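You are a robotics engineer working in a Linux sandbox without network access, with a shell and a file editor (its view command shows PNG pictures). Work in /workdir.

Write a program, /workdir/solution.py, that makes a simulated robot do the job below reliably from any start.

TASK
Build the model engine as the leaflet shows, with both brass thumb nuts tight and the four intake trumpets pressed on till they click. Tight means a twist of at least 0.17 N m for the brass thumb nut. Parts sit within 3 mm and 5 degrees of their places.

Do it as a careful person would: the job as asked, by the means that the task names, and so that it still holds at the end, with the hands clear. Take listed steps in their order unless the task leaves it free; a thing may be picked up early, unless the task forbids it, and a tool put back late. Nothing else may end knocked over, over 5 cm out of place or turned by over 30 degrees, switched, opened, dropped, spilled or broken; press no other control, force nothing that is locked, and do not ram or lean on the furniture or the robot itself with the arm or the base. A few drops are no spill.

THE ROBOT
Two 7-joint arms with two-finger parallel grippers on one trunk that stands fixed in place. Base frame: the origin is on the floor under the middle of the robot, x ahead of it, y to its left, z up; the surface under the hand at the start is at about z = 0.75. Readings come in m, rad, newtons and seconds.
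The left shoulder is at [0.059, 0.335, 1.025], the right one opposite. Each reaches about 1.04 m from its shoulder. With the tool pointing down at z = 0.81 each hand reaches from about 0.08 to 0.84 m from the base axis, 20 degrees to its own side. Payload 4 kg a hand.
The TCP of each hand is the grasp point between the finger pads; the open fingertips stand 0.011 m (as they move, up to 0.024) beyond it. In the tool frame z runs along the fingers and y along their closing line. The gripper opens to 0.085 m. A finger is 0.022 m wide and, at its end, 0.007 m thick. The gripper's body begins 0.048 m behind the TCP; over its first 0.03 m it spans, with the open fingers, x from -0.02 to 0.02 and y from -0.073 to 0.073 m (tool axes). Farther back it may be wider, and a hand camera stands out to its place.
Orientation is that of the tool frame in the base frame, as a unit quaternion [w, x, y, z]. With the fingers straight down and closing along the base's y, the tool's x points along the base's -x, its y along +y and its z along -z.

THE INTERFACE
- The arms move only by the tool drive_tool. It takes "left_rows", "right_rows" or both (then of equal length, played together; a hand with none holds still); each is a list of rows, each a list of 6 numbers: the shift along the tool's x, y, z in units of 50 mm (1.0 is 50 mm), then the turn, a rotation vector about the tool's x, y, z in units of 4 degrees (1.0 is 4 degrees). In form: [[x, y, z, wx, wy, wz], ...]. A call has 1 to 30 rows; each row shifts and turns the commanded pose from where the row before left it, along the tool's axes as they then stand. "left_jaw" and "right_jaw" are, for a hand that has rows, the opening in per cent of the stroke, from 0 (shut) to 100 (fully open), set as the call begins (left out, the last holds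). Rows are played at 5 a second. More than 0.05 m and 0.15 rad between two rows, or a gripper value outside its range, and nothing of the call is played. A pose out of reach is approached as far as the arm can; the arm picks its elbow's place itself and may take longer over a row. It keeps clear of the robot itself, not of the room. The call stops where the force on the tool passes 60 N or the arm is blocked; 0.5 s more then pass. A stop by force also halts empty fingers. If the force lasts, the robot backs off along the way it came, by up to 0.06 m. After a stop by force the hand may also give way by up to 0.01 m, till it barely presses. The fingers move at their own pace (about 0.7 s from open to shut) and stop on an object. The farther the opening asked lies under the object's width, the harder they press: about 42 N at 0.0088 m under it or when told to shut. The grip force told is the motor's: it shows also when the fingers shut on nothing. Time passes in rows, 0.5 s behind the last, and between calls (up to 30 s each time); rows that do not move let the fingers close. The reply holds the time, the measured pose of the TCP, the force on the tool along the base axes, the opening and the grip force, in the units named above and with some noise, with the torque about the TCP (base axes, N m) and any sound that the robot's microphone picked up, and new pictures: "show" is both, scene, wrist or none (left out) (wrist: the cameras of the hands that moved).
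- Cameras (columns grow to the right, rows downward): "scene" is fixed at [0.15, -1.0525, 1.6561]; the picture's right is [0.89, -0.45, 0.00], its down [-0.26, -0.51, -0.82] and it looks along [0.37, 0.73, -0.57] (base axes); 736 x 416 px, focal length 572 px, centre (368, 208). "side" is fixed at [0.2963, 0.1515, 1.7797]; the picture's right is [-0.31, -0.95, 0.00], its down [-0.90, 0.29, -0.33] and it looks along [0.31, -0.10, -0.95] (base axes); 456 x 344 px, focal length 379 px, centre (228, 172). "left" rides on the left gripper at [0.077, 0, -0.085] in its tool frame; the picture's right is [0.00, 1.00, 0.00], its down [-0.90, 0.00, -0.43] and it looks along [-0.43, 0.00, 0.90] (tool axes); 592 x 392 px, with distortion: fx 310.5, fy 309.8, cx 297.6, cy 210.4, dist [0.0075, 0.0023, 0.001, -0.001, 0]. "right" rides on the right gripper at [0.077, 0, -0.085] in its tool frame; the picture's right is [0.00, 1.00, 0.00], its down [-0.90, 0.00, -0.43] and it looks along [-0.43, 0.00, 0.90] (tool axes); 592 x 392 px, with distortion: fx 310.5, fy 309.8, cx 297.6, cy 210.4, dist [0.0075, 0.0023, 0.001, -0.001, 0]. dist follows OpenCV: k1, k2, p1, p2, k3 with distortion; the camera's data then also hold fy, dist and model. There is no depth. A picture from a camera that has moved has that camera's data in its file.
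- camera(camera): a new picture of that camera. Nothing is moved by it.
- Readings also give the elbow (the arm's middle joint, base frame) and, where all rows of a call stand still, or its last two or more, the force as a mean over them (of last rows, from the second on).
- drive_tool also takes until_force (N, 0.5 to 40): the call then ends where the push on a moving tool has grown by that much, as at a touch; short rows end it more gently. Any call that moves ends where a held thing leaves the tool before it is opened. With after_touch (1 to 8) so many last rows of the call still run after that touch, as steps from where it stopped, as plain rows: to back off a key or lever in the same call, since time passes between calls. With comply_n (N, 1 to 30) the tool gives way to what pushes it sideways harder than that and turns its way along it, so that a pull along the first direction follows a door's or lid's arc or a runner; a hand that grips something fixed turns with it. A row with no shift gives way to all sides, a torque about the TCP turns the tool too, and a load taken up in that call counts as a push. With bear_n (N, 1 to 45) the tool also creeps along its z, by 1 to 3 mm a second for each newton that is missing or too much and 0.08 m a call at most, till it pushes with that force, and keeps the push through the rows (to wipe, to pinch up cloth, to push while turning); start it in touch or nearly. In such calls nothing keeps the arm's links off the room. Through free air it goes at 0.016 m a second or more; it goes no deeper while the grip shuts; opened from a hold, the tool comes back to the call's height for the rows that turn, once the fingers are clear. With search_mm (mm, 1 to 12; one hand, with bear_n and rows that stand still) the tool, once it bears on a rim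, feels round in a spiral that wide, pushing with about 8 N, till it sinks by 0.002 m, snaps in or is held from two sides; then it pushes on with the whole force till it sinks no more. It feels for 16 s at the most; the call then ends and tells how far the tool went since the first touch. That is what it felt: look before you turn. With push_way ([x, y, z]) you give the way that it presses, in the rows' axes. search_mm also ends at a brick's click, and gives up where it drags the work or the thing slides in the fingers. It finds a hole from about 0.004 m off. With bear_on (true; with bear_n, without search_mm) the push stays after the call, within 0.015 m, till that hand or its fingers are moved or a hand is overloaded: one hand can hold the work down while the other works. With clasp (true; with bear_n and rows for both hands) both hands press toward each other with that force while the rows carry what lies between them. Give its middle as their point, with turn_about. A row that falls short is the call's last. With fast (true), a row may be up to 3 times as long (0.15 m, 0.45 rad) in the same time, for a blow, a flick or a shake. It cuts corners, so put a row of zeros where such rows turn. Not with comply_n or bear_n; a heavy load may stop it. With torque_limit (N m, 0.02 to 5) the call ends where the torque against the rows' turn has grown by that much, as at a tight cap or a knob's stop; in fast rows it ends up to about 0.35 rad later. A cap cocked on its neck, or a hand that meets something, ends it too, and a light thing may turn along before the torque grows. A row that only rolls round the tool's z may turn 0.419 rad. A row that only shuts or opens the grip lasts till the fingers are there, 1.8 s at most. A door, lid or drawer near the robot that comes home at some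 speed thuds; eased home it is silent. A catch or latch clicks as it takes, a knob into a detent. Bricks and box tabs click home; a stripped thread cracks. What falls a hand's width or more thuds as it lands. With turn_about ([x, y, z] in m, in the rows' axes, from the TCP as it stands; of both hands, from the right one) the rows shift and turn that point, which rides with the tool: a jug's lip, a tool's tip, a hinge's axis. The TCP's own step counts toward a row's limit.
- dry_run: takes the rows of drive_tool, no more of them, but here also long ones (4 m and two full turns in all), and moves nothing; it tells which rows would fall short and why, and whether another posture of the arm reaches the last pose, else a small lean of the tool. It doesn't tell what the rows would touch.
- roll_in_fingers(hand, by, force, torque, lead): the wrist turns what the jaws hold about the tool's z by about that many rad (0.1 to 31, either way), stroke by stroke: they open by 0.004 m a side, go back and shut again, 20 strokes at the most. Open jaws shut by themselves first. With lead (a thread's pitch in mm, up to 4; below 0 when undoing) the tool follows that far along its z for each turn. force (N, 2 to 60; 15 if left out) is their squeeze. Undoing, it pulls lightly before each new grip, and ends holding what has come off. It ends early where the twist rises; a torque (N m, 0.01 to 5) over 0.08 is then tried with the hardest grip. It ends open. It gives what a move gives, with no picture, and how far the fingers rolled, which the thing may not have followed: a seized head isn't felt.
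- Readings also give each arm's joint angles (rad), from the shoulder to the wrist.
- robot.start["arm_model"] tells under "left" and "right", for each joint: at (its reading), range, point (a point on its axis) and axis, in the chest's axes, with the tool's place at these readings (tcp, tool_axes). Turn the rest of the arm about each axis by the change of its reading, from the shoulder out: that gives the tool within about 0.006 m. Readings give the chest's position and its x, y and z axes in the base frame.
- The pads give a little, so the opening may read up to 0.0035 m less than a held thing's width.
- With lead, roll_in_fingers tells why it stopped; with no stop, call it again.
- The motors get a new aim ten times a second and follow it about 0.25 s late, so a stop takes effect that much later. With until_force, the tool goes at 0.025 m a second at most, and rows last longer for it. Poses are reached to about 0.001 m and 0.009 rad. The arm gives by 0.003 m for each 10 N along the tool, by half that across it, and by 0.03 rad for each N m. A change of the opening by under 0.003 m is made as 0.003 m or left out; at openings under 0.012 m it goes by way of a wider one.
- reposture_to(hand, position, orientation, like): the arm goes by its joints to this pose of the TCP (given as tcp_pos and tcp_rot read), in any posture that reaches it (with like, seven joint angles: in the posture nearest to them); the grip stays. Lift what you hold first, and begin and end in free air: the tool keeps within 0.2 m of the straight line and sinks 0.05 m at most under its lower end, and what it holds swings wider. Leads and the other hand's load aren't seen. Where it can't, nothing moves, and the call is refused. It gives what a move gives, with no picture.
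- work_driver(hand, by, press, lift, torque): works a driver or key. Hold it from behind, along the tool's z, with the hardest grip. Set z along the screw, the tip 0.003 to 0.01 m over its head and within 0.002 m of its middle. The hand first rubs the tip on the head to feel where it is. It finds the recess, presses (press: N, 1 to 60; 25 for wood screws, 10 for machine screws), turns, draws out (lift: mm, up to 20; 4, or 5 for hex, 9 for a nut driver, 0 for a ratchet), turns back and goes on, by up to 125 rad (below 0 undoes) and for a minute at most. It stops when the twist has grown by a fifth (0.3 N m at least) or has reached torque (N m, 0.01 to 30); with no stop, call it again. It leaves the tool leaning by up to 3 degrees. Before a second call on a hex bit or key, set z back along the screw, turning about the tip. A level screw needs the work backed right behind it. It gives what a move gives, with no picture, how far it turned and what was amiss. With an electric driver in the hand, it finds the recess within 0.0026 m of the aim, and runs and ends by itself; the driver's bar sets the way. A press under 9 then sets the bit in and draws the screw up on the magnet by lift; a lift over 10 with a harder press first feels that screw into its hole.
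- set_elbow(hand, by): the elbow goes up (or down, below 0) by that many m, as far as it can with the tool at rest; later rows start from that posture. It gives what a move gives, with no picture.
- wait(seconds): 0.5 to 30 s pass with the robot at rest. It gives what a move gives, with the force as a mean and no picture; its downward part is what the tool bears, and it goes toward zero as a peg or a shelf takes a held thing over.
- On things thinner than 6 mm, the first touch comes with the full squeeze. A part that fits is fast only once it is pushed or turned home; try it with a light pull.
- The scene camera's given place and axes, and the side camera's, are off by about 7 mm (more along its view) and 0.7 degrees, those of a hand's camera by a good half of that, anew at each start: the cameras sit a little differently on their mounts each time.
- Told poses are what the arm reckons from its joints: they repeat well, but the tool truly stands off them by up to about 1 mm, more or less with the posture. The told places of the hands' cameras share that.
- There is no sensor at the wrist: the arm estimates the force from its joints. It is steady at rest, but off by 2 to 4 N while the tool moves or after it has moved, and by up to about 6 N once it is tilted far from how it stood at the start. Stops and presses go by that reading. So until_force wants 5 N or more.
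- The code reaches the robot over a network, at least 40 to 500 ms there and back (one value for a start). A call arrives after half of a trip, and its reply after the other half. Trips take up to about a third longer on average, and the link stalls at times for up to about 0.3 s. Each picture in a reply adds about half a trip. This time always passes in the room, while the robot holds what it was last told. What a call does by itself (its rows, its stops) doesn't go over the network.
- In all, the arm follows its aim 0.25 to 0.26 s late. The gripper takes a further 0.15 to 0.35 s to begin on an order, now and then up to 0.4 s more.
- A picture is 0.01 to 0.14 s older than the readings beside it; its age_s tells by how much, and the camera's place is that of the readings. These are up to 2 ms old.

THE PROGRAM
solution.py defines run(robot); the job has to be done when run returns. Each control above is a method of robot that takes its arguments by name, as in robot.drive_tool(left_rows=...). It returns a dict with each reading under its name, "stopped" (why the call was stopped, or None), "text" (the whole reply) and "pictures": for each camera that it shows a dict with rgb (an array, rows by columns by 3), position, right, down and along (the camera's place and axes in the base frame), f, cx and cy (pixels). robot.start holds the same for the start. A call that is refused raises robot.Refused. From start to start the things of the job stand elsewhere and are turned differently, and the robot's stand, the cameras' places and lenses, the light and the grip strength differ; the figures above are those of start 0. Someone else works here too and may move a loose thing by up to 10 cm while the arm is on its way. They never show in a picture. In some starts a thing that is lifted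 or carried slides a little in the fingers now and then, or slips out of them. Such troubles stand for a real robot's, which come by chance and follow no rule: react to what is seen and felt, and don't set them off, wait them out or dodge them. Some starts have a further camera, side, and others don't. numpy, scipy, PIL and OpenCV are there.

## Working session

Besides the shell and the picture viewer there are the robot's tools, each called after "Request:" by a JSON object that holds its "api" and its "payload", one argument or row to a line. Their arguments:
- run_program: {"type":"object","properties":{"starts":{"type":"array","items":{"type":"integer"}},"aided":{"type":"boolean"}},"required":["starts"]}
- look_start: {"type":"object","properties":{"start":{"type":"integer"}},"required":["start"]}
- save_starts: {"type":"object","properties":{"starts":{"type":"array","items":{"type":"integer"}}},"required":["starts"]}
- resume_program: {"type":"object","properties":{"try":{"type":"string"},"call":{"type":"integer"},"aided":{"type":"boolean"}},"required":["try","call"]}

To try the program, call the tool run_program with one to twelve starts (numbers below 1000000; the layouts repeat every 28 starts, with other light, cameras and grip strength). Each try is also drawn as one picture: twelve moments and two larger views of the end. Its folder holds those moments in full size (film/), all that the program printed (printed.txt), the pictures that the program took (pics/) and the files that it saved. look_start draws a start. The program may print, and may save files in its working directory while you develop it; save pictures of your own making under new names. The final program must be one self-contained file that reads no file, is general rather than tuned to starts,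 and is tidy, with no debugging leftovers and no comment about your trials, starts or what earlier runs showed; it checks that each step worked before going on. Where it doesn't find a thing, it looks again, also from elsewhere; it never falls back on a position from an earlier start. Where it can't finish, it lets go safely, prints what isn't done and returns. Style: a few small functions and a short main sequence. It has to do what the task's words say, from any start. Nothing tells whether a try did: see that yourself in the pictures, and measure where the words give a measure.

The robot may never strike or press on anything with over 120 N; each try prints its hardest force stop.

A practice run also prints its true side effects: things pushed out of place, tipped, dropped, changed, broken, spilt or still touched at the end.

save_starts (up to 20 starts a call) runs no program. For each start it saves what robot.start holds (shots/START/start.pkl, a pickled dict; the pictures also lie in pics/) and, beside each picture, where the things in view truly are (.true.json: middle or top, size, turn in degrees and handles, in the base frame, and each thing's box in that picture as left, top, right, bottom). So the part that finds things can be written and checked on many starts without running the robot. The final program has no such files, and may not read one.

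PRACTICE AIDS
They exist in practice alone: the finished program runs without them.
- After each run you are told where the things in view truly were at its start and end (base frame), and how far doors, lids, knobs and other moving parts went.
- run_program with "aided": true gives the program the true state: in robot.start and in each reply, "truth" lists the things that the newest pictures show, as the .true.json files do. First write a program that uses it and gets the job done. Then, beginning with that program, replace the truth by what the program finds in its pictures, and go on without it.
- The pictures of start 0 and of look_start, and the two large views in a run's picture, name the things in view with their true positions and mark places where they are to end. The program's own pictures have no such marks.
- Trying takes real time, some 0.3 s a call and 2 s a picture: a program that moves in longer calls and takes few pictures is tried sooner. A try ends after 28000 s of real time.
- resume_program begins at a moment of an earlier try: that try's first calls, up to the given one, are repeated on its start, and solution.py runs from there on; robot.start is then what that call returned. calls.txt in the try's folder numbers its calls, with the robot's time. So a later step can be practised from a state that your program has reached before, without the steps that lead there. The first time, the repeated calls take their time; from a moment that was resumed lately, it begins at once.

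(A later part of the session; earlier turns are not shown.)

View /workdir/view/m0.png

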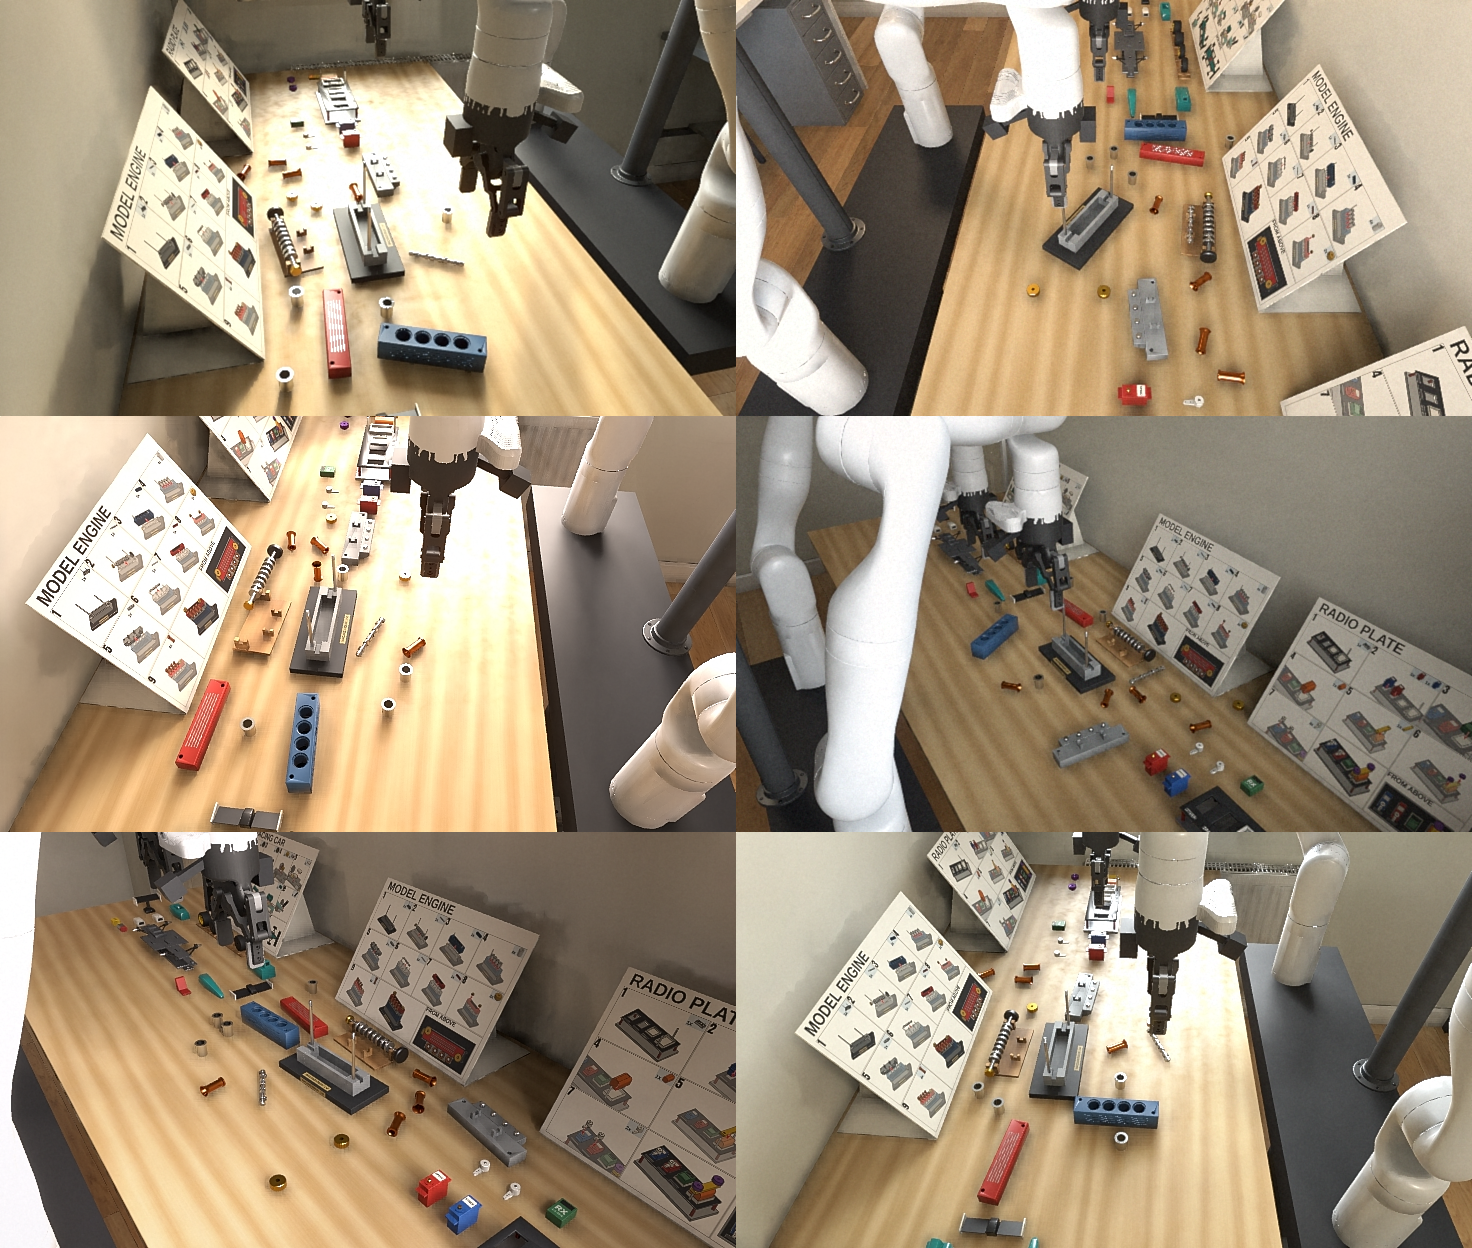

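```bash
cd /workdir; cat > solution.py <<'E'
import numpy as np, pickle, os, sys, cv2
from scipy.spatial.transform import Rotation as Rot
def pose(r,h):
    q=r[h+'_tcp_rot']; return np.array(r[h+'_tcp_pos'],float), Rot.from_quat([q[1],q[2],q[3],q[0]]).as_matrix()
DOWN=np.diag([-1.,1,-1])
def Rz(a): return Rot.from_euler('z',a,degrees=True).as_matrix()
def Ry(a): return Rot.from_euler('y',a,degrees=True).as_matrix()
class B:
    def __init__(s,robot): s.r=robot; s.last=robot.start; s.shots=[]
    def go(s,h,p,R,**kw):
        p0,R0=pose(s.last,h); p=np.array(p,float)
        rv=Rot.from_matrix(R0.T@R).as_rotvec()
        n=int(max(1,np.ceil(np.linalg.norm(p-p0)/0.04),np.ceil(np.linalg.norm(rv)/0.13)))
        rows=[]
        for i in range(n):
            Ri=R0@Rot.from_rotvec(rv*i/n).as_matrix()
            rows.append(list(Ri.T@(p-p0)/n/0.05)+list(np.degrees(rv/n)/4))
        for i in range(0,n,30):
            s.last=s.r.drive_tool(**{h+'_rows':[[float(x) for x in r] for r in rows[i:i+30]]},**kw)
        p1,R1=pose(s.last,h)
        print(h,'n',n,'t',s.last['t'],'err',np.round((p1-p)*1000,1),np.round(np.degrees(Rot.from_matrix(R1@R.T).as_rotvec()),2),s.last['stopped'],s.last[h+'_joint angles'])
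    def shot(s,h,tag):
        r=s.r.camera(camera=h); s.last={**s.last,**r}
        s.shots.append(dict(tag=tag,hand=h,pic=r['pictures'][h],pose=pose(s.last,h),truth=r.get('truth')))
        return r
def run(robot):
    print(os.getcwd(),os.listdir('.'),os.path.exists('/workdir/dev'),sys.version, os.cpu_count())
    print([a for a in dir(robot) if not a.startswith('_')])
    b=B(robot)
    print(robot.start.get('truth'))
    b.go('left',[0.40,0.40,1.02],DOWN)
    print(b.last['text'])
    for i,(y,z) in enumerate([(-0.08,0.98),(-0.17,1.0),(-0.08,1.0),(0.02,1.0)]):
        b.go('right',[0.68 if i==0 else 0.77,y,z],Ry(-35)@DOWN)
        r=b.shot('right','leaf')
    print(r['text'], r.keys())
    for i,(y,z) in enumerate([(0.02,0.93),(-0.08,0.93),(-0.17,0.93)]):
        b.go('right',[0.76,y,z],Ry(-25)@DOWN)
        r=b.shot('right','leaf')
    b.go('right',[0.6,-0.1,1.0],DOWN)
    pickle.dump(b.shots,open('shots.pkl','wb'))
E
```

```text
(no output)
```

Request:
{"api": "run_program", "payload": {
  "starts": [0],
  "aided": true
}}

```text
start 0: the program ran to its end; ended at 17 s after 16 calls; force stops 0; side effects: none; picture: runs/003_start0/film.png
truly, at the start (base frame, m): engine crankcase middle [0.608, -0.101, 0.82], turned -86.0 degrees; crankshaft middle [0.742, -0.079, 0.775], turned -87.0 degrees; cylinder block middle [0.449, 0.158, 0.77], turned -156.0 degrees; cylinder liner middle [0.835, 0.236, 0.764], turned 45.0 degrees; cylinder liner middle [0.816, 0.186, 0.764], turned 139.0 degrees; cylinder liner middle [0.605, 0.067, 0.764], turned -81.0 degrees; cylinder liner middle [0.51, -0.11, 0.764], turned -155.0 degrees; cylinder head middle [0.604, -0.304, 0.767], turned -95.0 degrees; camshaft middle [0.755, -0.395, 0.757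], turned -49.0 degrees; cam cover middle [0.715, 0.133, 0.762], turned -84.0 degrees; brass thumb nut middle [0.726, -0.218, 0.757], turned -43.0 degrees; brass thumb nut middle [0.45, -0.212, 0.757], turned 15.0 degrees; intake trumpet middle [0.48, 0.012, 0.76], turned -62.0 degrees; intake trumpet middle [0.727, -0.303, 0.76], turned 102.0 degrees; intake trumpet middle [0.673, -0.247, 0.76], turned 165.0 degrees; intake trumpet middle [0.796, -0.32, 0.76], turned 82.0 degrees
truly, at the end (base frame, m): engine crankcase middle [0.608, -0.101, 0.82], turned -86.0 degrees; crankshaft middle [0.742, -0.079, 0.775], turned -87.0 degrees; cylinder block middle [0.449, 0.158, 0.77], turned -156.0 degrees; cylinder liner middle [0.835, 0.236, 0.764], turned 45.0 degrees; cylinder liner middle [0.816, 0.186, 0.764], turned 139.0 degrees; cylinder liner middle [0.605, 0.067, 0.764], turned -81.0 degrees; cylinder liner middle [0.51, -0.11, 0.764], turned -155.0 degrees; cylinder head middle [0.604, -0.304, 0.767], turned -95.0 degrees; camshaft middle [0.755, -0.395, 0.757], turned -49.0 degrees; cam cover middle [0.715, 0.133, 0.762], turned -84.0 degrees; brass thumb nut middle [0.726, -0.218, 0.757], turned -43.0 degrees; brass thumb nut middle [0.45, -0.212, 0.757], turned 15.0 degrees; intake trumpet middle [0.48, 0.012, 0.76], turned -62.0 degrees; intake trumpet middle [0.727, -0.303, 0.76], turned 102.0 degrees; intake trumpet middle [0.673, -0.247, 0.76], turned 165.0 degrees; intake trumpet middle [0.796, -0.32, 0.76], turned 82.0 degrees
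 0, 'foot_top_z': [0.75, 0.765]}, {'name': 'intake trumpet', 'centre': [0.48, 0.012, 0.76], 'size': [0.022, 0.021, 0.042], 'yaw': -62.0, 'tilt': 88, 'foot_top_z': [0.748, 0.771]}, {'name': 'intake trumpet', 'centre': [0.727, -0.303, 0.76], 'size': [0.022, 0.021, 0.042], 'yaw': 102.0, 'tilt': 88, 'foot_top_z': [0.748, 0.771]}, {'name': 'intake trumpet', 'centre': [0.673, -0.247, 0.76], 'size': [0.022, 0.021, 0.042], 'yaw': 165.0, 'tilt': 88, 'foot_top_z': [0.748, 0.771]}, {'name': 'intake trumpet', 'centre': [0.796, -0.32, 0.76], 'size': [0.022, 0.021, 0.042], 'yaw': 82.0, 'tilt': 88, 'foot_top_z': [0.748, 0.771]}]
left n 6 t 1.9 err [ 0.2 -0.2  0.7] [-0.11 -0.11  0.23] None [-1.082, 0.276, -1.091, 1.784, 0.257, 1.237, 3.06]
t: 1.9
left_tcp_pos: [0.4002, 0.3998, 1.0207]
left_tcp_rot: [0.001, -0.002, 1.0, -0.001]
left_wrist_force: [0.1, -0.5, 0.1]
left_ft_torque: [0.14, -0.13, 0.05]
left_gripper_width: 0.0853
left_gripper_force: 0.0
left_joint angles: [-1.082, 0.276, -1.091, 1.784, 0.257, 1.237, 3.06]
left_elbow: [0.1031, 0.4298, 1.431]
right_tcp_pos: [0.5005, -0.2111, 1.0147]
right_tcp_rot: [-0.001, 0.0, 1.0, 0.0]
right_wrist_force: [-0.2, -0.3, -0.5]
right_ft_torque: [0.2, -0.02, 0.04]
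right_gripper_width: 0.0853
right_gripper_force: 0.0
right_joint angles: [-0.312, 0.543, -0.941, 1.464, 0.44, 1.36, 2.489]
right_elbow: [0.2599, -0.4031, 1.388]
left joints allow a turn about the tool's z of: [1.047, -6.283]
chest position: [-0.0001, 0.0, 1.0247]
chest axes: [[1.0, 0.0001, 0.0], [-0.0001, 1.0, 0.0], [0.0, 0.0, 1.0]]
right n 6 t 3.9 err [-0.4  0.   0.1] [-0.26 -0.02 -0.32] None [0.157, 0.661, -0.618, 1.454, 1.025, 0.824, 1.946]
right n 4 t 5.6 err [ 1.  -0.2 -0.1] [0.51 0.2  0.28] None [-0.058, 0.768, -0.695, 1.218, 0.92, 0.845, 2.314]
right n 3 t 7.2 err [-0.5  0.9 -0.5] [-0.36 -0.17  0.01] None [0.162, 0.827, -0.635, 1.077, 0.955, 0.948, 2.217]
right n 3 t 8.7 err [ 0.9 -1.2  0.5] [0.   0.09 0.  ] None [0.382, 0.949, -0.599, 0.791, 0.953, 1.098, 2.215]
taken dict_keys(['stopped', 'text', 'taken', 'truth', 'pictures'])
right n 2 t 10.1 err [-0.9  0.9  0.2] [ 0.22 -0.07  0.05] None [0.37, 1.08, -0.672, 0.674, 0.902, 1.201, 2.3]
right n 3 t 12.4 err [0.4 1.  0.2] [-0.14  0.04  0.09] None [0.152, 0.962, -0.688, 0.965, 0.881, 1.058, 2.316]
right n 3 t 14.0 err [ 0.2 -0.7  0.2] [-0.02  0.04  0.11] None [-0.044, 0.894, -0.71, 1.131, 0.86, 0.958, 2.393]
right n 5 t 16.7 err [-0.3  0.1 -0.7] [ 0.11 -0.11  0.  ] None [0.077, 0.836, -0.84, 0.955, 0.586, 1.552, 2.412]
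```

```bash
cd /workdir; ls -R runs/003_start0; cut -c1-600 runs/003_start0/printed.txt | head -5; cat runs/003_start0/calls.txt | cut -c1-200
python3 - <<'E'
import cv2,numpy as np,pickle
S=pickle.load(open('/workdir/runs/003_start0/shots.pkl','rb'))
ims=[cv2.resize(s['pic']['rgb'][::-1,::-1,::-1],None,fx=1.5,fy=1.5,interpolation=cv2.INTER_CUBIC) for s in S]
cv2.imwrite('/workdir/view/a.png',np.vstack([np.hstack(ims[i:i+2]) for i in (0,2)]))
cv2.imwrite('/workdir/view/b.png',np.vstack([np.hstack(ims[i:i+2]) for i in (3,5)]))
E
```

```text
runs/003_start0:
calls.txt
film
film.png
pics
printed.txt
shots.pkl
solution.py

runs/003_start0/film:
00_0s.png
01_0s.png
02_6s.png
03_6s.png
04_6s.png
05_6s.png
06_12s.png
07_12s.png
08_12s.png
09_12s.png
10_17s.png
11_17s.png

runs/003_start0/pics:
000_left.json
000_left.png
000_right.json
000_right.png
000_scene.json
000_scene.png
000_side.json
000_side.png
003_right.json
003_right.png
006_right.json
006_right.png
008_right.json
008_right.png
010_right.json
010_right.png
012_right.json
012_right.png
015_right.json
015_right.png
017_right.json
017_right.png
/workdir/runs/003_start0 ['.link', 'solution.py', 'printed.txt', 'pics'] True 3.13.15 (main, Aug  5 2026, 12:25:43) [GCC 15.3.0] 2
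['Refused', 'start']
[{'name': 'engine crankcase', 'centre': [0.608, -0.101, 0.82], 'size': [0.204, 0.096, 0.139], 'yaw': -86.0, 'tilt': 0, 'foot_top_z': [0.75, 0.889]}, {'name': 'crankshaft', 'centre': [0.742, -0.079, 0.775], 'size': [0.177, 0.033, 0.033], 'yaw': -87.0, 'tilt': 0, 'foot_top_z': [0.758, 0.792]}, {'name': 'cylinder block', 'centre': [0.449, 0.158, 0.77], 'size': [0.156, 0.036, 0.04], 'yaw': -156.0, 'tilt': 0, 'foot_top_z': [0.75, 0.79]}, {'name': 'cylinder liner', 'centre': [0.835, 0.236, 0.764], 'size': [0.023, 0.023, 0.028], 'yaw': 45.0, 'tilt': 0, 'foot_top_z': [0.75, 0.778]}, {'name': 'cylinder
left n 6 t 1.9 err [ 0.2 -0.2  0.7] [-0.11 -0.11  0.23] None [-1.082, 0.276, -1.091, 1.784, 0.257, 1.237, 3.06]
t: 1.9
1 1.9 s drive_tool
2 3.9 s drive_tool
3 4.0 s camera
4 5.6 s drive_tool
5 5.7 s camera
6 7.2 s drive_tool
7 7.3 s camera
8 8.7 s drive_tool
9 8.8 s camera
10 10.1 s drive_tool
11 10.2 s camera
12 12.4 s drive_tool
13 12.5 s camera
14 14.0 s drive_tool
15 14.1 s camera
16 16.7 s drive_tool
```

View /workdir/view/a.png

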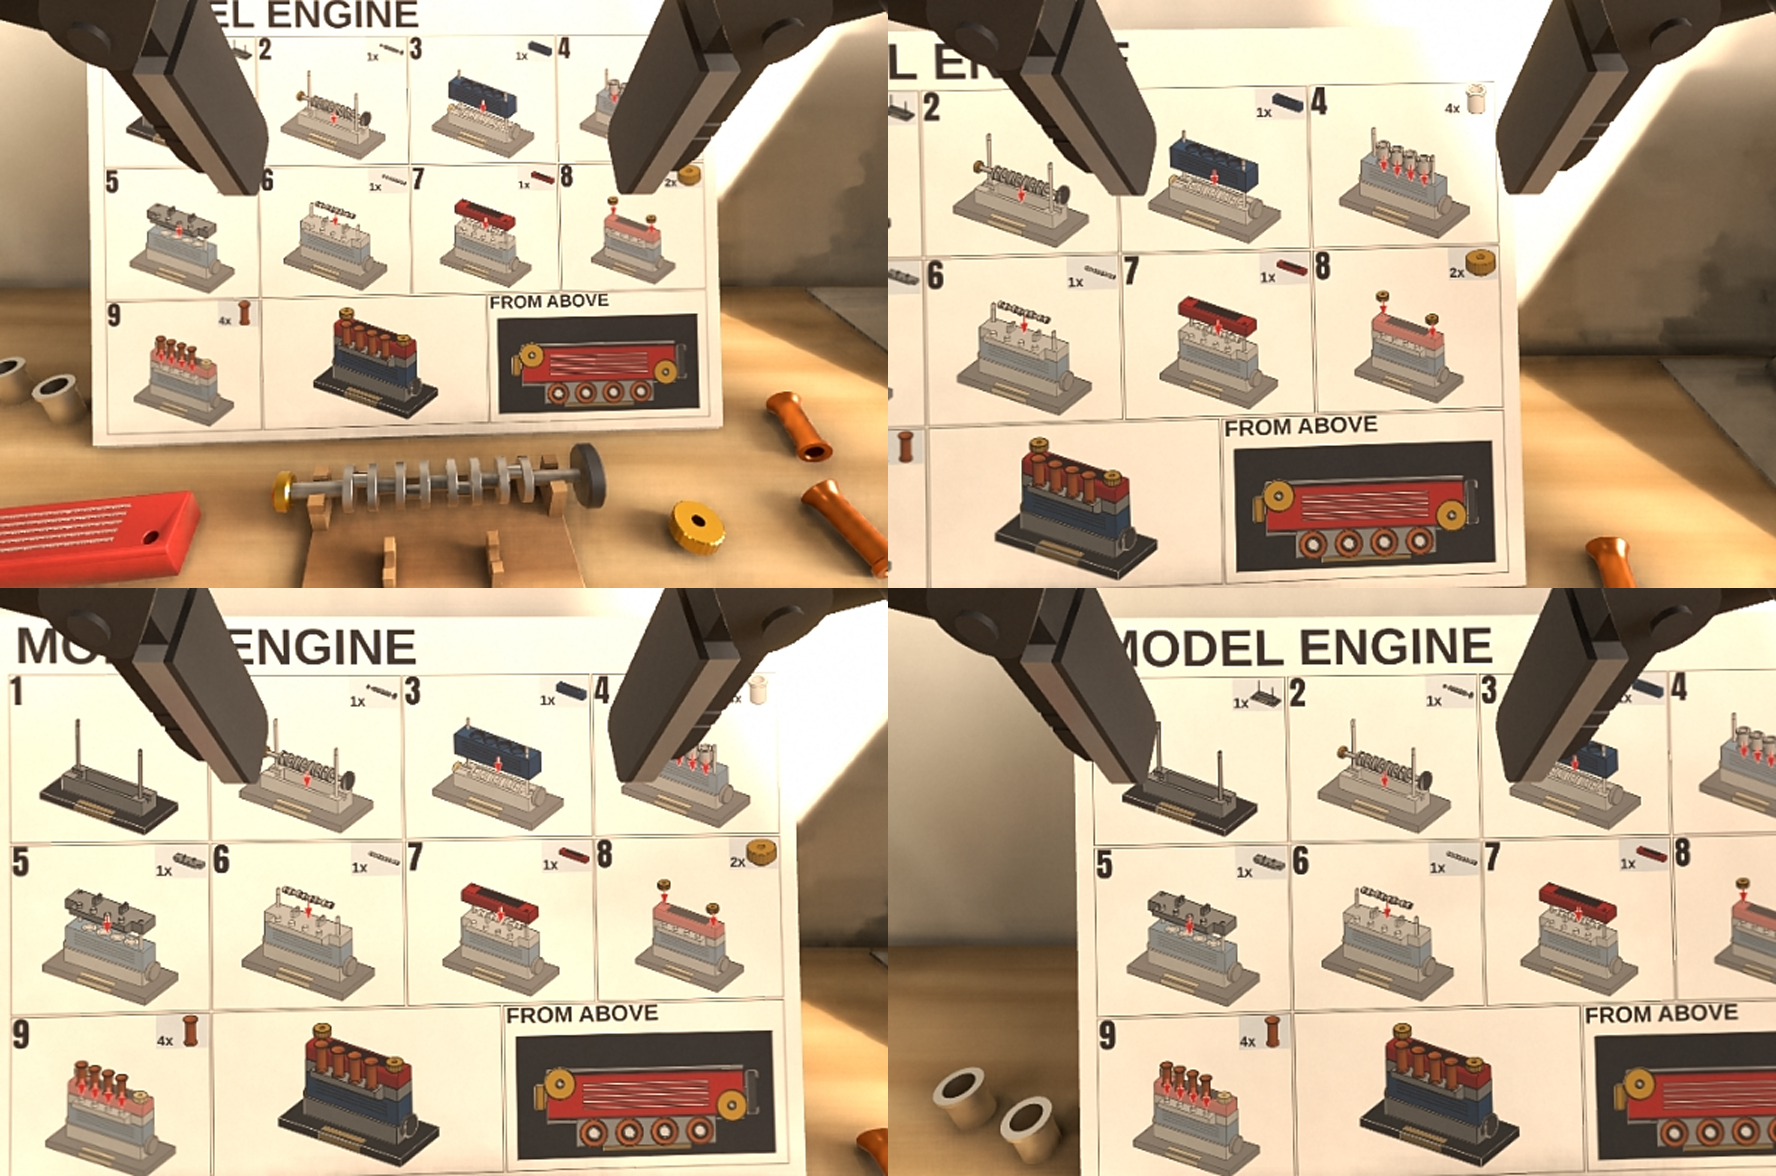

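```bash
cd /workdir; cat > dev/ex.py <<'E'
import numpy as np, pickle, os, sys, cv2
from scipy.spatial.transform import Rotation as Rot
def pose(r,h):
    q=r[h+'_tcp_rot']; return np.array(r[h+'_tcp_pos'],float), Rot.from_quat([q[1],q[2],q[3],q[0]]).as_matrix()
DOWN=np.diag([-1.,1,-1])
def Rz(a): return Rot.from_euler('z',a,degrees=True).as_matrix()
def Ry(a): return Rot.from_euler('y',a,degrees=True).as_matrix()
def Rx(a): return Rot.from_euler('x',a,degrees=True).as_matrix()
class B:
    def __init__(s,robot): s.r=robot; s.last=dict(robot.start); s.shots=[]; s.verbose=True
    def go(s,h,p,R,step=0.04,**kw):
        p0,R0=pose(s.last,h); p=np.array(p,float)
        rv=Rot.from_matrix(R0.T@R).as_rotvec()
        n=int(max(1,np.ceil(np.linalg.norm(p-p0)/step),np.ceil(np.linalg.norm(rv)/0.13)))
        rows=[]
        for i in range(n):
            Ri=R0@Rot.from_rotvec(rv*i/n).as_matrix()
            rows.append(list(Ri.T@(p-p0)/n/0.05)+list(np.degrees(rv/n)/4))
        for i in range(0,n,30):
            s.last=s.r.drive_tool(**{h+'_rows':[[float(x) for x in r] for r in rows[i:i+30]]},**kw)
        p1,R1=pose(s.last,h)
        if s.verbose: print(h,'n',n,'t',s.last['t'],'p',np.round(p1,4),'err',np.round((p1-p)*1000,1),np.round(np.degrees(Rot.from_matrix(R1@R.T).as_rotvec()),2),s.last['stopped'],s.last[h+'_joint angles'],s.last[h+'_wrist_force'],s.last[h+'_gripper_width'])
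    def shot(s,h,tag):
        r=s.r.camera(camera=h)
        s.shots.append(dict(tag=tag,hand=h,pic=r['pictures'][h],pose=pose(s.last,h) if h in('left','right') else None,truth=r.get('truth')))
        return r
    def save(s): pickle.dump(s.shots,open('shots.pkl','wb'))
E
cat > solution.py <<'E'
import sys; sys.path.insert(0,'/workdir/dev')
from ex import *
def run(robot):
    b=B(robot)
    T={}
    for t in robot.start['truth']: T.setdefault(t['name'],[]).append(t)
    def orbit(h,c,tag,d,views):
        for yaw,tilt in views:
            # camera looks at c from distance d; tilt = angle of the camera's axis from straight down
            R=Rz(yaw)@Ry(25.5-tilt)@DOWN
            al=R@np.array([-0.43,0,0.903]); cam=np.array(c)-al*d
            p=cam-R@np.array([0.077,0,-0.085])
            b.go(h,p,R); b.shot(h,tag)
        p,R=pose(b.last,h); b.go(h,[p[0],p[1],0.97],DOWN)
    b.go('left',[0.40,0.40,1.02],DOWN)
    c=T['engine crankcase'][0]['centre']
    b.go('right',[0.55,-0.1,0.97],DOWN)
    orbit('right',[c[0],c[1],0.78],'case',0.25,[(0,0),(0,25),(45,25),(90,25),(0,10),(-45,25),(-90,25),(-90,0),(0,0)])
    orbit('right',[c[0],c[1],0.78],'case',0.17,[(0,55),(0,70)])
    orbit('right',T['cylinder head'][0]['centre'],'head',0.16,[(0,0),(0,25),(0,50),(45,35),(90,30),(0,10),(-45,35),(-90,30),(-90,0),(0,0)])
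    orbit('right',T['camshaft'][0]['centre'],'cam',0.145,[(40,0),(40,25),(0,25),(-50,25),(-50,0),(0,0)])
    orbit('right',T['crankshaft'][0]['centre'],'crank',0.16,[(0,0),(0,25),(20,10),(-20,10)])
    orbit('right',T['brass thumb nut'][1]['centre'],'nut',0.14,[(0,0),(0,25),(0,50),(60,30)])
    orbit('right',T['cylinder liner'][3]['centre'],'liner',0.15,[(0,0),(0,25),(0,50)])
    orbit('right',T['intake trumpet'][0]['centre'],'trumpet',0.14,[(0,0),(0,25),(30,45),(-60,25),(-60,0)])
    b.go('right',[0.40,-0.40,1.02],DOWN)
    b.go('left',[0.45,0.2,0.97],DOWN)
    orbit('left',T['cylinder block'][0]['centre'],'block',0.165,[(0,0),(0,25),(-30,45),(-66,50),(-66,25),(-66,0),(0,0),(30,30)])
    orbit('left',T['cam cover'][0]['centre'],'cover',0.16,[(0,0),(0,25),(0,45),(-45,30),(-90,30)])
    b.save()
E
```

```text
(no output)
```

Request:
{"api": "run_program", "payload": {
  "starts": [0],
  "aided": true
}}

```text
start 0: the program ran to its end; ended at 143 s after 126 calls; force stops 1, the hardest at 68 N; side effects: none; picture: runs/004_start0/film.png
truly, at the start (base frame, m): engine crankcase middle [0.608, -0.101, 0.82], turned -86.0 degrees; crankshaft middle [0.742, -0.079, 0.775], turned -87.0 degrees; cylinder block middle [0.449, 0.158, 0.77], turned -156.0 degrees; cylinder liner middle [0.835, 0.236, 0.764], turned 45.0 degrees; cylinder liner middle [0.816, 0.186, 0.764], turned 139.0 degrees; cylinder liner middle [0.605, 0.067, 0.764], turned -81.0 degrees; cylinder liner middle [0.51, -0.11, 0.764], turned -155.0 degrees; cylinder head middle [0.604, -0.304, 0.767], turned -95.0 degrees; camshaft middle [0.755, -0.395, 0.757], turned -49.0 degrees; cam cover middle [0.715, 0.133, 0.762], turned -84.0 degrees; brass thumb nut middle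 [0.726, -0.218, 0.757], turned -43.0 degrees; brass thumb nut middle [0.45, -0.212, 0.757], turned 15.0 degrees; intake trumpet middle [0.48, 0.012, 0.76], turned -62.0 degrees; intake trumpet middle [0.727, -0.303, 0.76], turned 102.0 degrees; intake trumpet middle [0.673, -0.247, 0.76], turned 165.0 degrees; intake trumpet middle [0.796, -0.32, 0.76], turned 82.0 degrees
truly, at the end (base frame, m): engine crankcase middle [0.462, -0.148, 0.82], turned -69.0 degrees; crankshaft middle [0.742, -0.079, 0.775], turned -87.0 degrees; cylinder block middle [0.449, 0.158, 0.77], turned -156.0 degrees; cylinder liner middle [0.835, 0.236, 0.764], turned 45.0 degrees; cylinder liner middle [0.816, 0.186, 0.764], turned 139.0 degrees; cylinder liner middle [0.605, 0.067, 0.764], turned -81.0 degrees; cylinder liner middle [0.392, -0.128, 0.764], turned -174.0 degrees; cylinder head middle [0.602, -0.327, 0.767], turned -91.0 degrees; camshaft middle [0.755, -0.395, 0.757], turned -49.0 degrees; cam cover middle [0.715, 0.133, 0.762], turned -84.0 degrees; brass thumb nut middle [0.726, -0.218, 0.757], turned -43.0 degrees; brass thumb nut middle [0.423, -0.217, 0.757], turned -7.0 degrees; intake trumpet middle [0.48, 0.012, 0.76], turned -62.0 degrees; intake trumpet middle [0.727, -0.303, 0.76], turned 102.0 degrees; intake trumpet middle [0.673, -0.247, 0.76], turned 165.0 degrees; intake trumpet middle [0.796, -0.32, 0.76], turned 82.0 degrees
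0.993, 1.707, 0.452, 1.183, 2.374] [1.1, -2.6, 0.5] 0.0853
left n 4 t 114.9 p [0.4821 0.1579 0.8253] err [ 0.1 -0.1  0.1] [-0.03  0.15 -0.11] None [-0.082, 1.056, -0.82, 1.286, 0.464, 1.45, 2.426] [0.9, -2.3, -0.4] 0.0853
left n 4 t 116.5 p [0.4563 0.1584 0.834 ] err [0.7 0.4 0.1] [-0.11 -0.16  0.  ] None [-0.113, 0.726, -0.799, 1.834, 0.661, 0.874, 2.135] [0.6, -1.6, 0.9] 0.0853
left n 5 t 118.4 p [0.4348 0.1654 0.8327] err [-0.6 -0.4  0.4] [ 0.05  0.04 -0.35] None [-0.106, 0.515, -0.634, 2.26, 1.203, 0.276, 2.115] [0.1, -0.3, 0.3] 0.0853
left n 5 t 120.3 p [0.4406 0.1774 0.8307] err [ 0.2  0.2 -0. ] [-0.43 -0.11  0.13] None [-0.675, 0.892, -1.201, 2.192, 1.197, 0.503, 2.997] [-0.8, 0.3, -1.6] 0.0853
left n 4 t 122.0 p [0.4518 0.1515 0.8338] err [ 0.1 -0.5 -0.1] [0.11 0.25 0.08] None [-0.244, 0.922, -1.159, 1.827, 0.963, 1.103, 3.004] [1.1, -1.6, -2.0] 0.0853
left n 4 t 123.8 p [0.462  0.1275 0.8252] err [-0.4 -0.3  0. ] [ 0.23 -0.4  -0.24] None [0.162, 1.075, -0.956, 1.386, 0.88, 1.592, 3.061] [-2.5, -3.4, 0.0] 0.0853
left n 9 t 126.4 p [0.4819 0.1585 0.8249] err [-0.1  0.5 -0.3] [0.24 0.15 0.53] None [-0.093, 1.065, -0.841, 1.286, 0.478, 1.456, 2.405] [-0.4, -2.4, -0.6] 0.0853
left n 6 t 128.5 p [0.4499 0.1587 0.835 ] err [0.  0.2 0.7] [-0.4   0.13 -0.33] None [0.005, 0.637, -0.656, 1.911, 0.649, 0.768, 1.583] [1.8, -0.9, 1.5] 0.0853
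left n 5 t 130.3 p [0.4492 0.1586 0.9698] err [-0.7 -0.1 -0.2] [ 0.11 -0.23  0.11] None [-0.232, 0.536, -0.99, 1.663, 0.478, 1.204, 2.271] [-0.1, -1.9, 0.7] 0.0853
left n 9 t 133.2 p [0.6621 0.1403 0.8565] err [-85.9   7.3  44.3] [ 0.16 -7.55  0.2 ] None [0.244, 1.379, -0.67, 0.089, 0.562, 1.993, 2.812] [-1.8, -2.0, -0.8] 0.0853
left n 3 t 134.8 p [0.7232 0.1322 0.8218] err [-0.5 -0.8  0.4] [-0.12  0.19 -0.11] None [0.14, 1.232, -0.651, 0.576, 0.607, 1.45, 2.665] [-1.5, -1.3, 0.4] 0.0853
left n 3 t 136.3 p [0.7032 0.1335 0.8206] err [ 0.3  0.5 -0.2] [0.23 0.16 0.04] None [0.03, 0.974, -0.648, 1.311, 0.929, 0.836, 2.189] [0.8, -1.2, -2.1] 0.0853
left n 7 t 139.1 p [0.716  0.1312 0.8214] err [-1.5  0.7 -0.5] [-0.86 -1.65  4.59] None [-0.084, 1.358, -1.408, 0.887, 1.323, 1.473, 3.058] [1.4, -1.1, -0.9] 0.0853
left n 7 t 140.2 p [0.7163 0.1313 0.8218] err [ 1.3  1.8 -0.1] [-1.46 -1.26 48.72] None [-0.086, 1.415, -1.553, 0.885, 1.459, 1.546, 3.06] [1.7, -1.8, 0.4] 0.0853
left n 6 t 142.6 p [0.716  0.131  0.9696] err [-0.3 -0.3 -0.4] [0.11 0.11 0.11] None [0.234, 1.223, -1.454, 0.168, 1.398, 1.895, 2.731] [0.2, 0.1, -0.6] 0.0853
```

```bash
cd /workdir; grep -v None runs/004_start0/printed.txt; head -16 runs/004_start0/printed.txt
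cat > dev/mont.py <<'E'
import cv2,numpy as np,pickle,sys
def montage(ims,cols):
    h=max(i.shape[0] for i in ims); w=max(i.shape[1] for i in ims)
    rows=-(-len(ims)//cols); M=np.zeros((rows*h,cols*w,3),np.uint8)
    for k,i in enumerate(ims): M[k//cols*h:k//cols*h+i.shape[0],k%cols*w:k%cols*w+i.shape[1]]=i
    return M
def label(im,t):
    im=np.ascontiguousarray(im); cv2.putText(im,str(t),(4,16),0,0.55,(0,0,0),3); cv2.putText(im,str(t),(4,16),0,0.55,(0,255,255),1); return im
if __name__=='__main__':
    S=pickle.load(open(sys.argv[1],'rb')); tag=sys.argv[2]; sc=float(sys.argv[3]); cols=int(sys.argv[4])
    crop=[int(x) for x in sys.argv[5].split(',')] if len(sys.argv)>5 else None
    ims=[]
    for k,s in enumerate(S):
        if s['tag'] in tag.split(',') or str(k) in tag.split(','):
            im=s['pic']['rgb'][:,:,::-1]
            if crop: im=im[crop[1]:crop[3],crop[0]:crop[2]]
            ims.append(label(cv2.resize(im[::-1,::-1],None,fx=sc,fy=sc,interpolation=cv2.INTER_CUBIC),k))
    cv2.imwrite('/workdir/view/a.png',montage(ims,cols))
E
python3 dev/mont.py runs/004_start0/shots.pkl case 1 3
```

```text
right n 4 t 83.4 p [ 0.4478 -0.2084  0.8099] err [-0.3  3.6  8.2] [2.27 7.59 1.43] stopped in row 4 (right hand): the force on the tool passed its limit at 68 N (the readings are from after the stop); the commanded pose is now the measured one [-0.492, 1.269, -1.578, 2.236, 1.628, 1.396, 1.384] [1.7, -0.2, 5.8] 0.0861
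left n 6 t 1.9 p [0.4004 0.3997 1.0202] err [ 0.4 -0.3  0.2] [-0.11 -0.11  0.23] None [-1.079, 0.276, -1.087, 1.784, 0.255, 1.236, 3.061] [0.2, -1.0, 0.7] 0.0853
right n 4 t 3.5 p [ 0.5497 -0.0998  0.9695] err [-0.3  0.2 -0.5] [-0.11  0.11  0.  ] None [0.026, 0.752, -0.84, 1.234, 0.543, 1.382, 2.32] [0.1, -0.7, 0.3] 0.0853
right n 4 t 5.6 p [ 0.621  -0.1006  0.9316] err [-20.1   0.4  11.4] [-0.14 -6.05 -0.09] None [0.281, 1.23, -0.593, 0.211, 0.417, 2.046, 2.693] [1.4, -1.0, -0.1] 0.0853
right n 3 t 7.7 p [ 0.5787 -0.1009  0.9211] err [-0.   0.1  0.1] [0.34 0.07 0.11] None [0.099, 0.803, -0.641, 1.206, 0.454, 1.278, 2.426] [-0.2, 0.0, -0.3] 0.0853
right n 7 t 9.9 p [ 0.5878 -0.1224  0.9212] err [ 0.5 -0.7  0.2] [-0.03 -0.02  0.03] None [-0.066, 0.93, -1.019, 1.196, 0.764, 1.405, 3.058] [-0.1, 1.8, -0.4] 0.0853
right n 7 t 11.9 p [ 0.5942 -0.1244  0.9209] err [-13.8   5.9  -0.1] [ -0.09   0.11 -30.51] None [-0.089, 1.398, -1.929, 1.168, 1.541, 1.977, 3.063] [-0.1, 0.0, 0.0] 0.0853
right n 9 t 14.7 p [ 0.616  -0.1013  0.9239] err [-0.2 -0.3  0.1] [-0.13  0.13 -0.1 ] None [0.124, 1.262, -1.405, 0.534, 1.093, 1.965, 2.428] [0.4, -1.1, 0.5] 0.0853
right n 7 t 16.9 p [ 0.5875 -0.0805  0.9214] err [ 0.2 -0.2  0.4] [0.08 0.09 0.08] None [-0.038, 1.101, -1.342, 1.122, 1.042, 1.581, 1.325] [1.5, 0.4, 0.0] 0.0853
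right n 7 t 19.1 p [ 0.6089 -0.0715  0.9207] err [ 0.9  0.2 -0.3] [-0.01 -0.16 -0.16] None [0.021, 1.08, -1.223, 1.021, 0.974, 1.552, 0.618] [-0.7, 0.0, 0.2] 0.0853
right n 4 t 20.9 p [ 0.6078 -0.1343  0.9204] err [-0.2 -0.2  0.2] [-0.02 -0.19  0.12] None [-0.447, 1.175, -1.466, 1.321, 0.86, 1.241, 0.77] [0.8, 0.1, -0.8] 0.0853
right n 13 t 24.1 p [ 0.6312 -0.1098  0.9201] err [-9.9 -8.8 -0.1] [  0.14   0.12 -26.1 ] None [0.159, 1.319, -1.237, 0.192, 0.84, 2.051, 2.224] [0.5, -1.5, -0.4] 0.0853
right n 5 t 25.9 p [ 0.6306 -0.1101  0.9695] err [-0.6 -0.3 -0.5] [-0.34 -0.11  0.  ] None [-0.002, 1.045, -1.243, 0.881, 0.97, 1.677, 2.318] [-0.8, 0.0, -1.9] 0.0853
right n 4 t 27.8 p [ 0.5775 -0.0999  0.8429] err [-0.2  1.1  1.4] [ 0.3  -0.05  0.2 ] None [0.0, 0.831, -0.878, 1.868, 1.529, 0.843, 1.372] [-0.7, 1.5, -0.6] 0.0853
right n 3 t 29.2 p [ 0.5633 -0.1026  0.8308] err [ 0.5 -1.6 -0.8] [0.11 0.19 0.04] None [0.119, 0.881, -0.805, 2.114, 2.042, 1.049, 0.778] [-1.6, 1.2, -0.5] 0.0853
right n 6 t 31.7 p [ 0.5629 -0.1011  0.9695] err [-0.4  1.5 -0.5] [0.23 0.11 0.11] None [-0.072, 0.911, -1.187, 1.183, 0.819, 1.525, 2.182] [-0.2, 0.5, -2.0] 0.0853
right n 7 t 34.0 p [ 0.6368 -0.3062  0.82  ] err [-0.2 -2.2  2.8] [-0.44 -0.43 -0.37] None [-0.133, 1.37, -1.018, 0.478, 0.871, 1.934, 2.845] [1.7, -1.1, -0.8] 0.0853
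```

View /workdir/view/a.png

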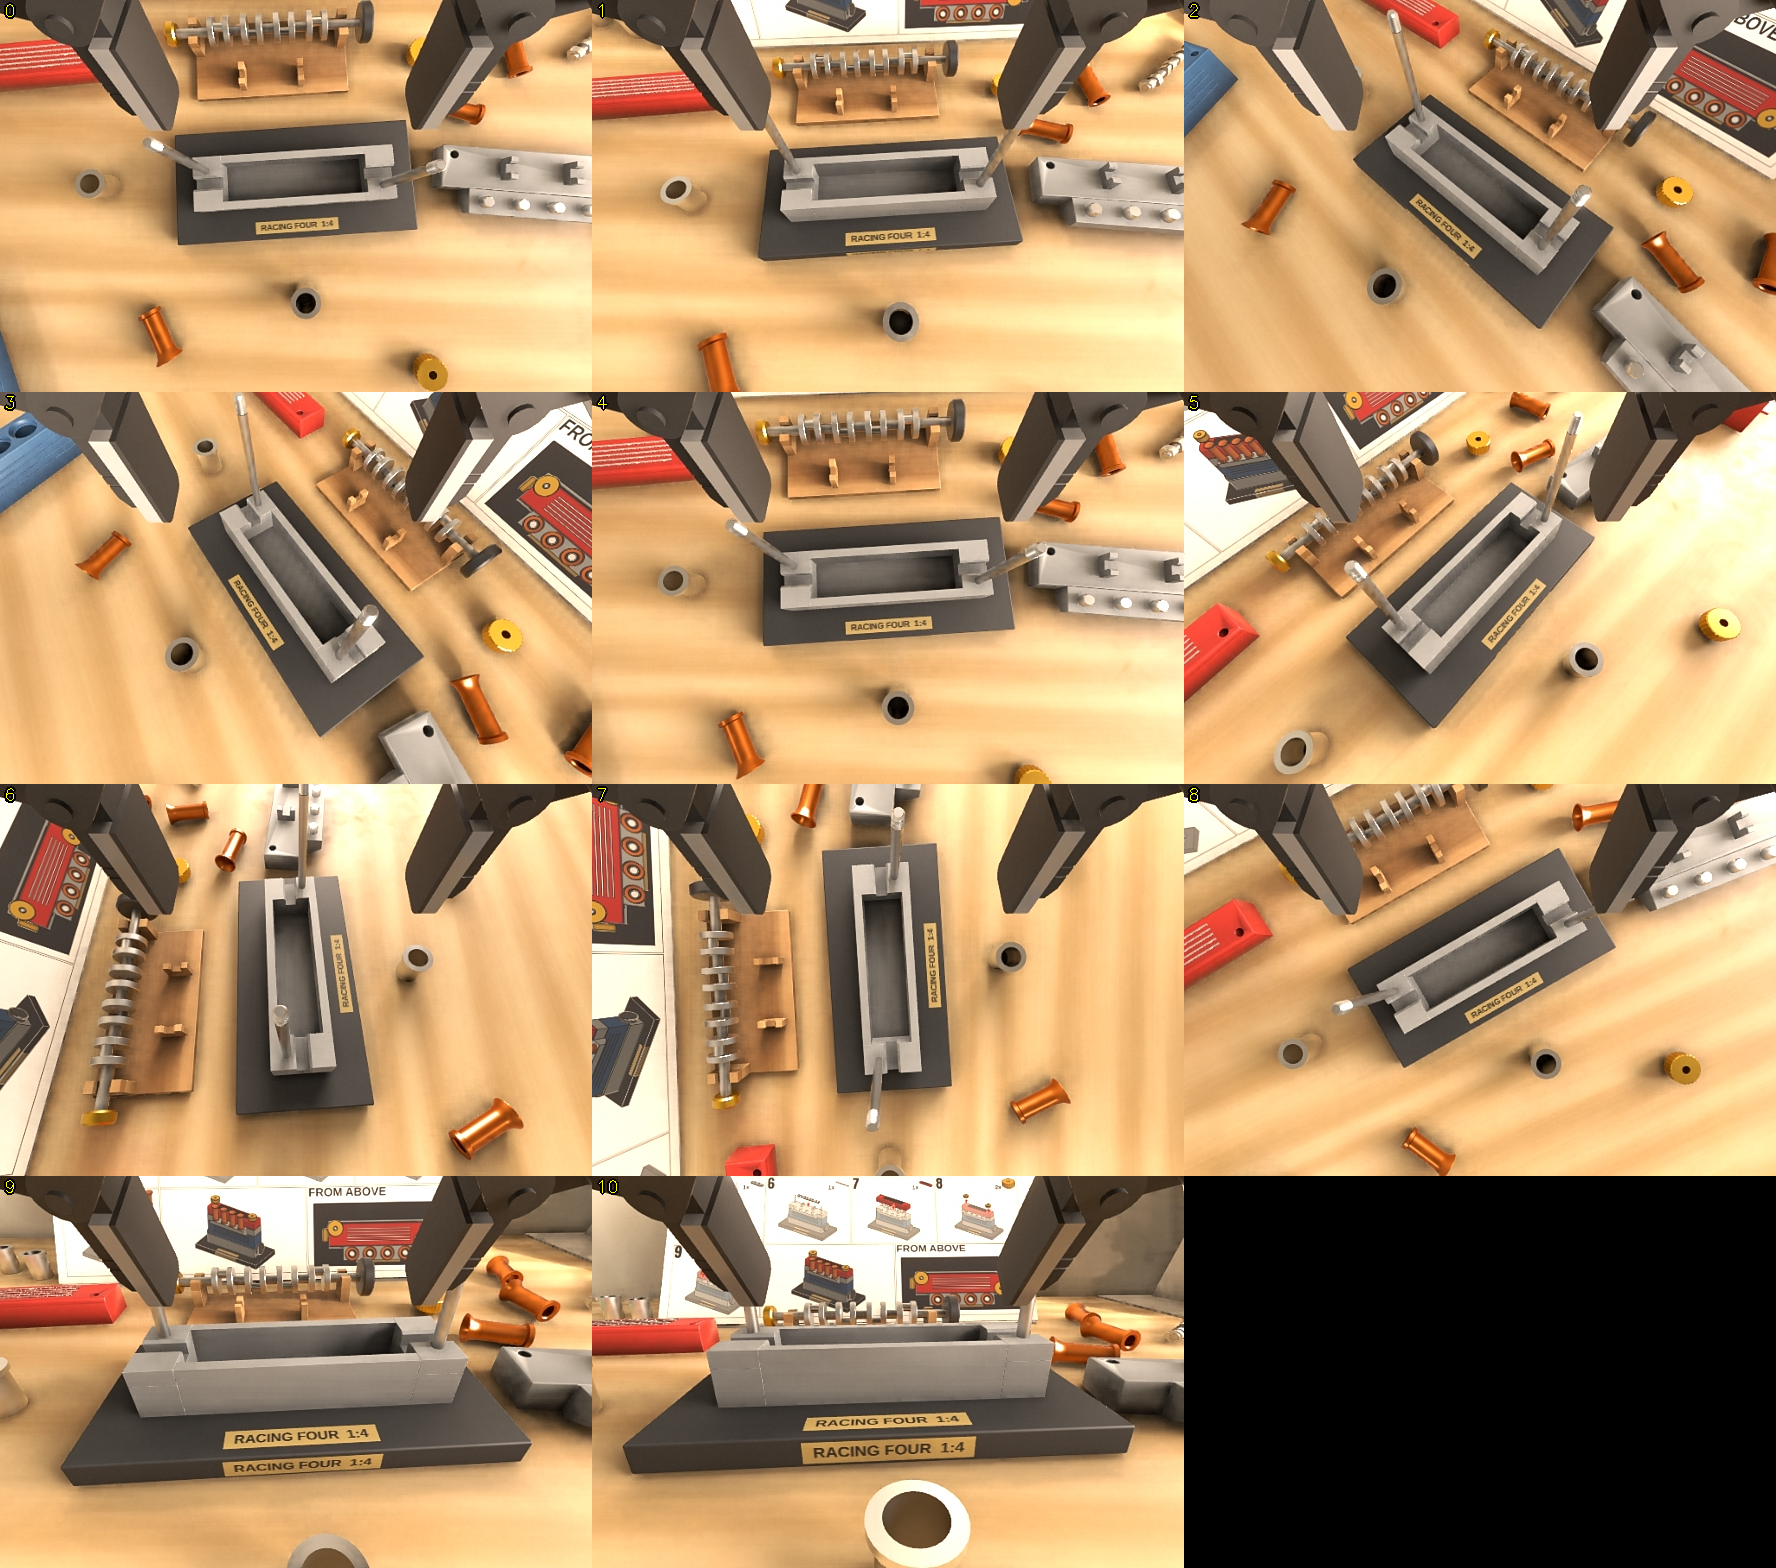

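```bash
cd /workdir; python3 dev/mont.py runs/004_start0/shots.pkl 11,12,13,14,15,17,18,19 1.6 2 60,40,540,320; cp view/a.png view/b.png;  python3 dev/mont.py runs/004_start0/shots.pkl 21,22,24,25,27,28 1.6 2 60,40,540,320
```

```text
(no output)
```

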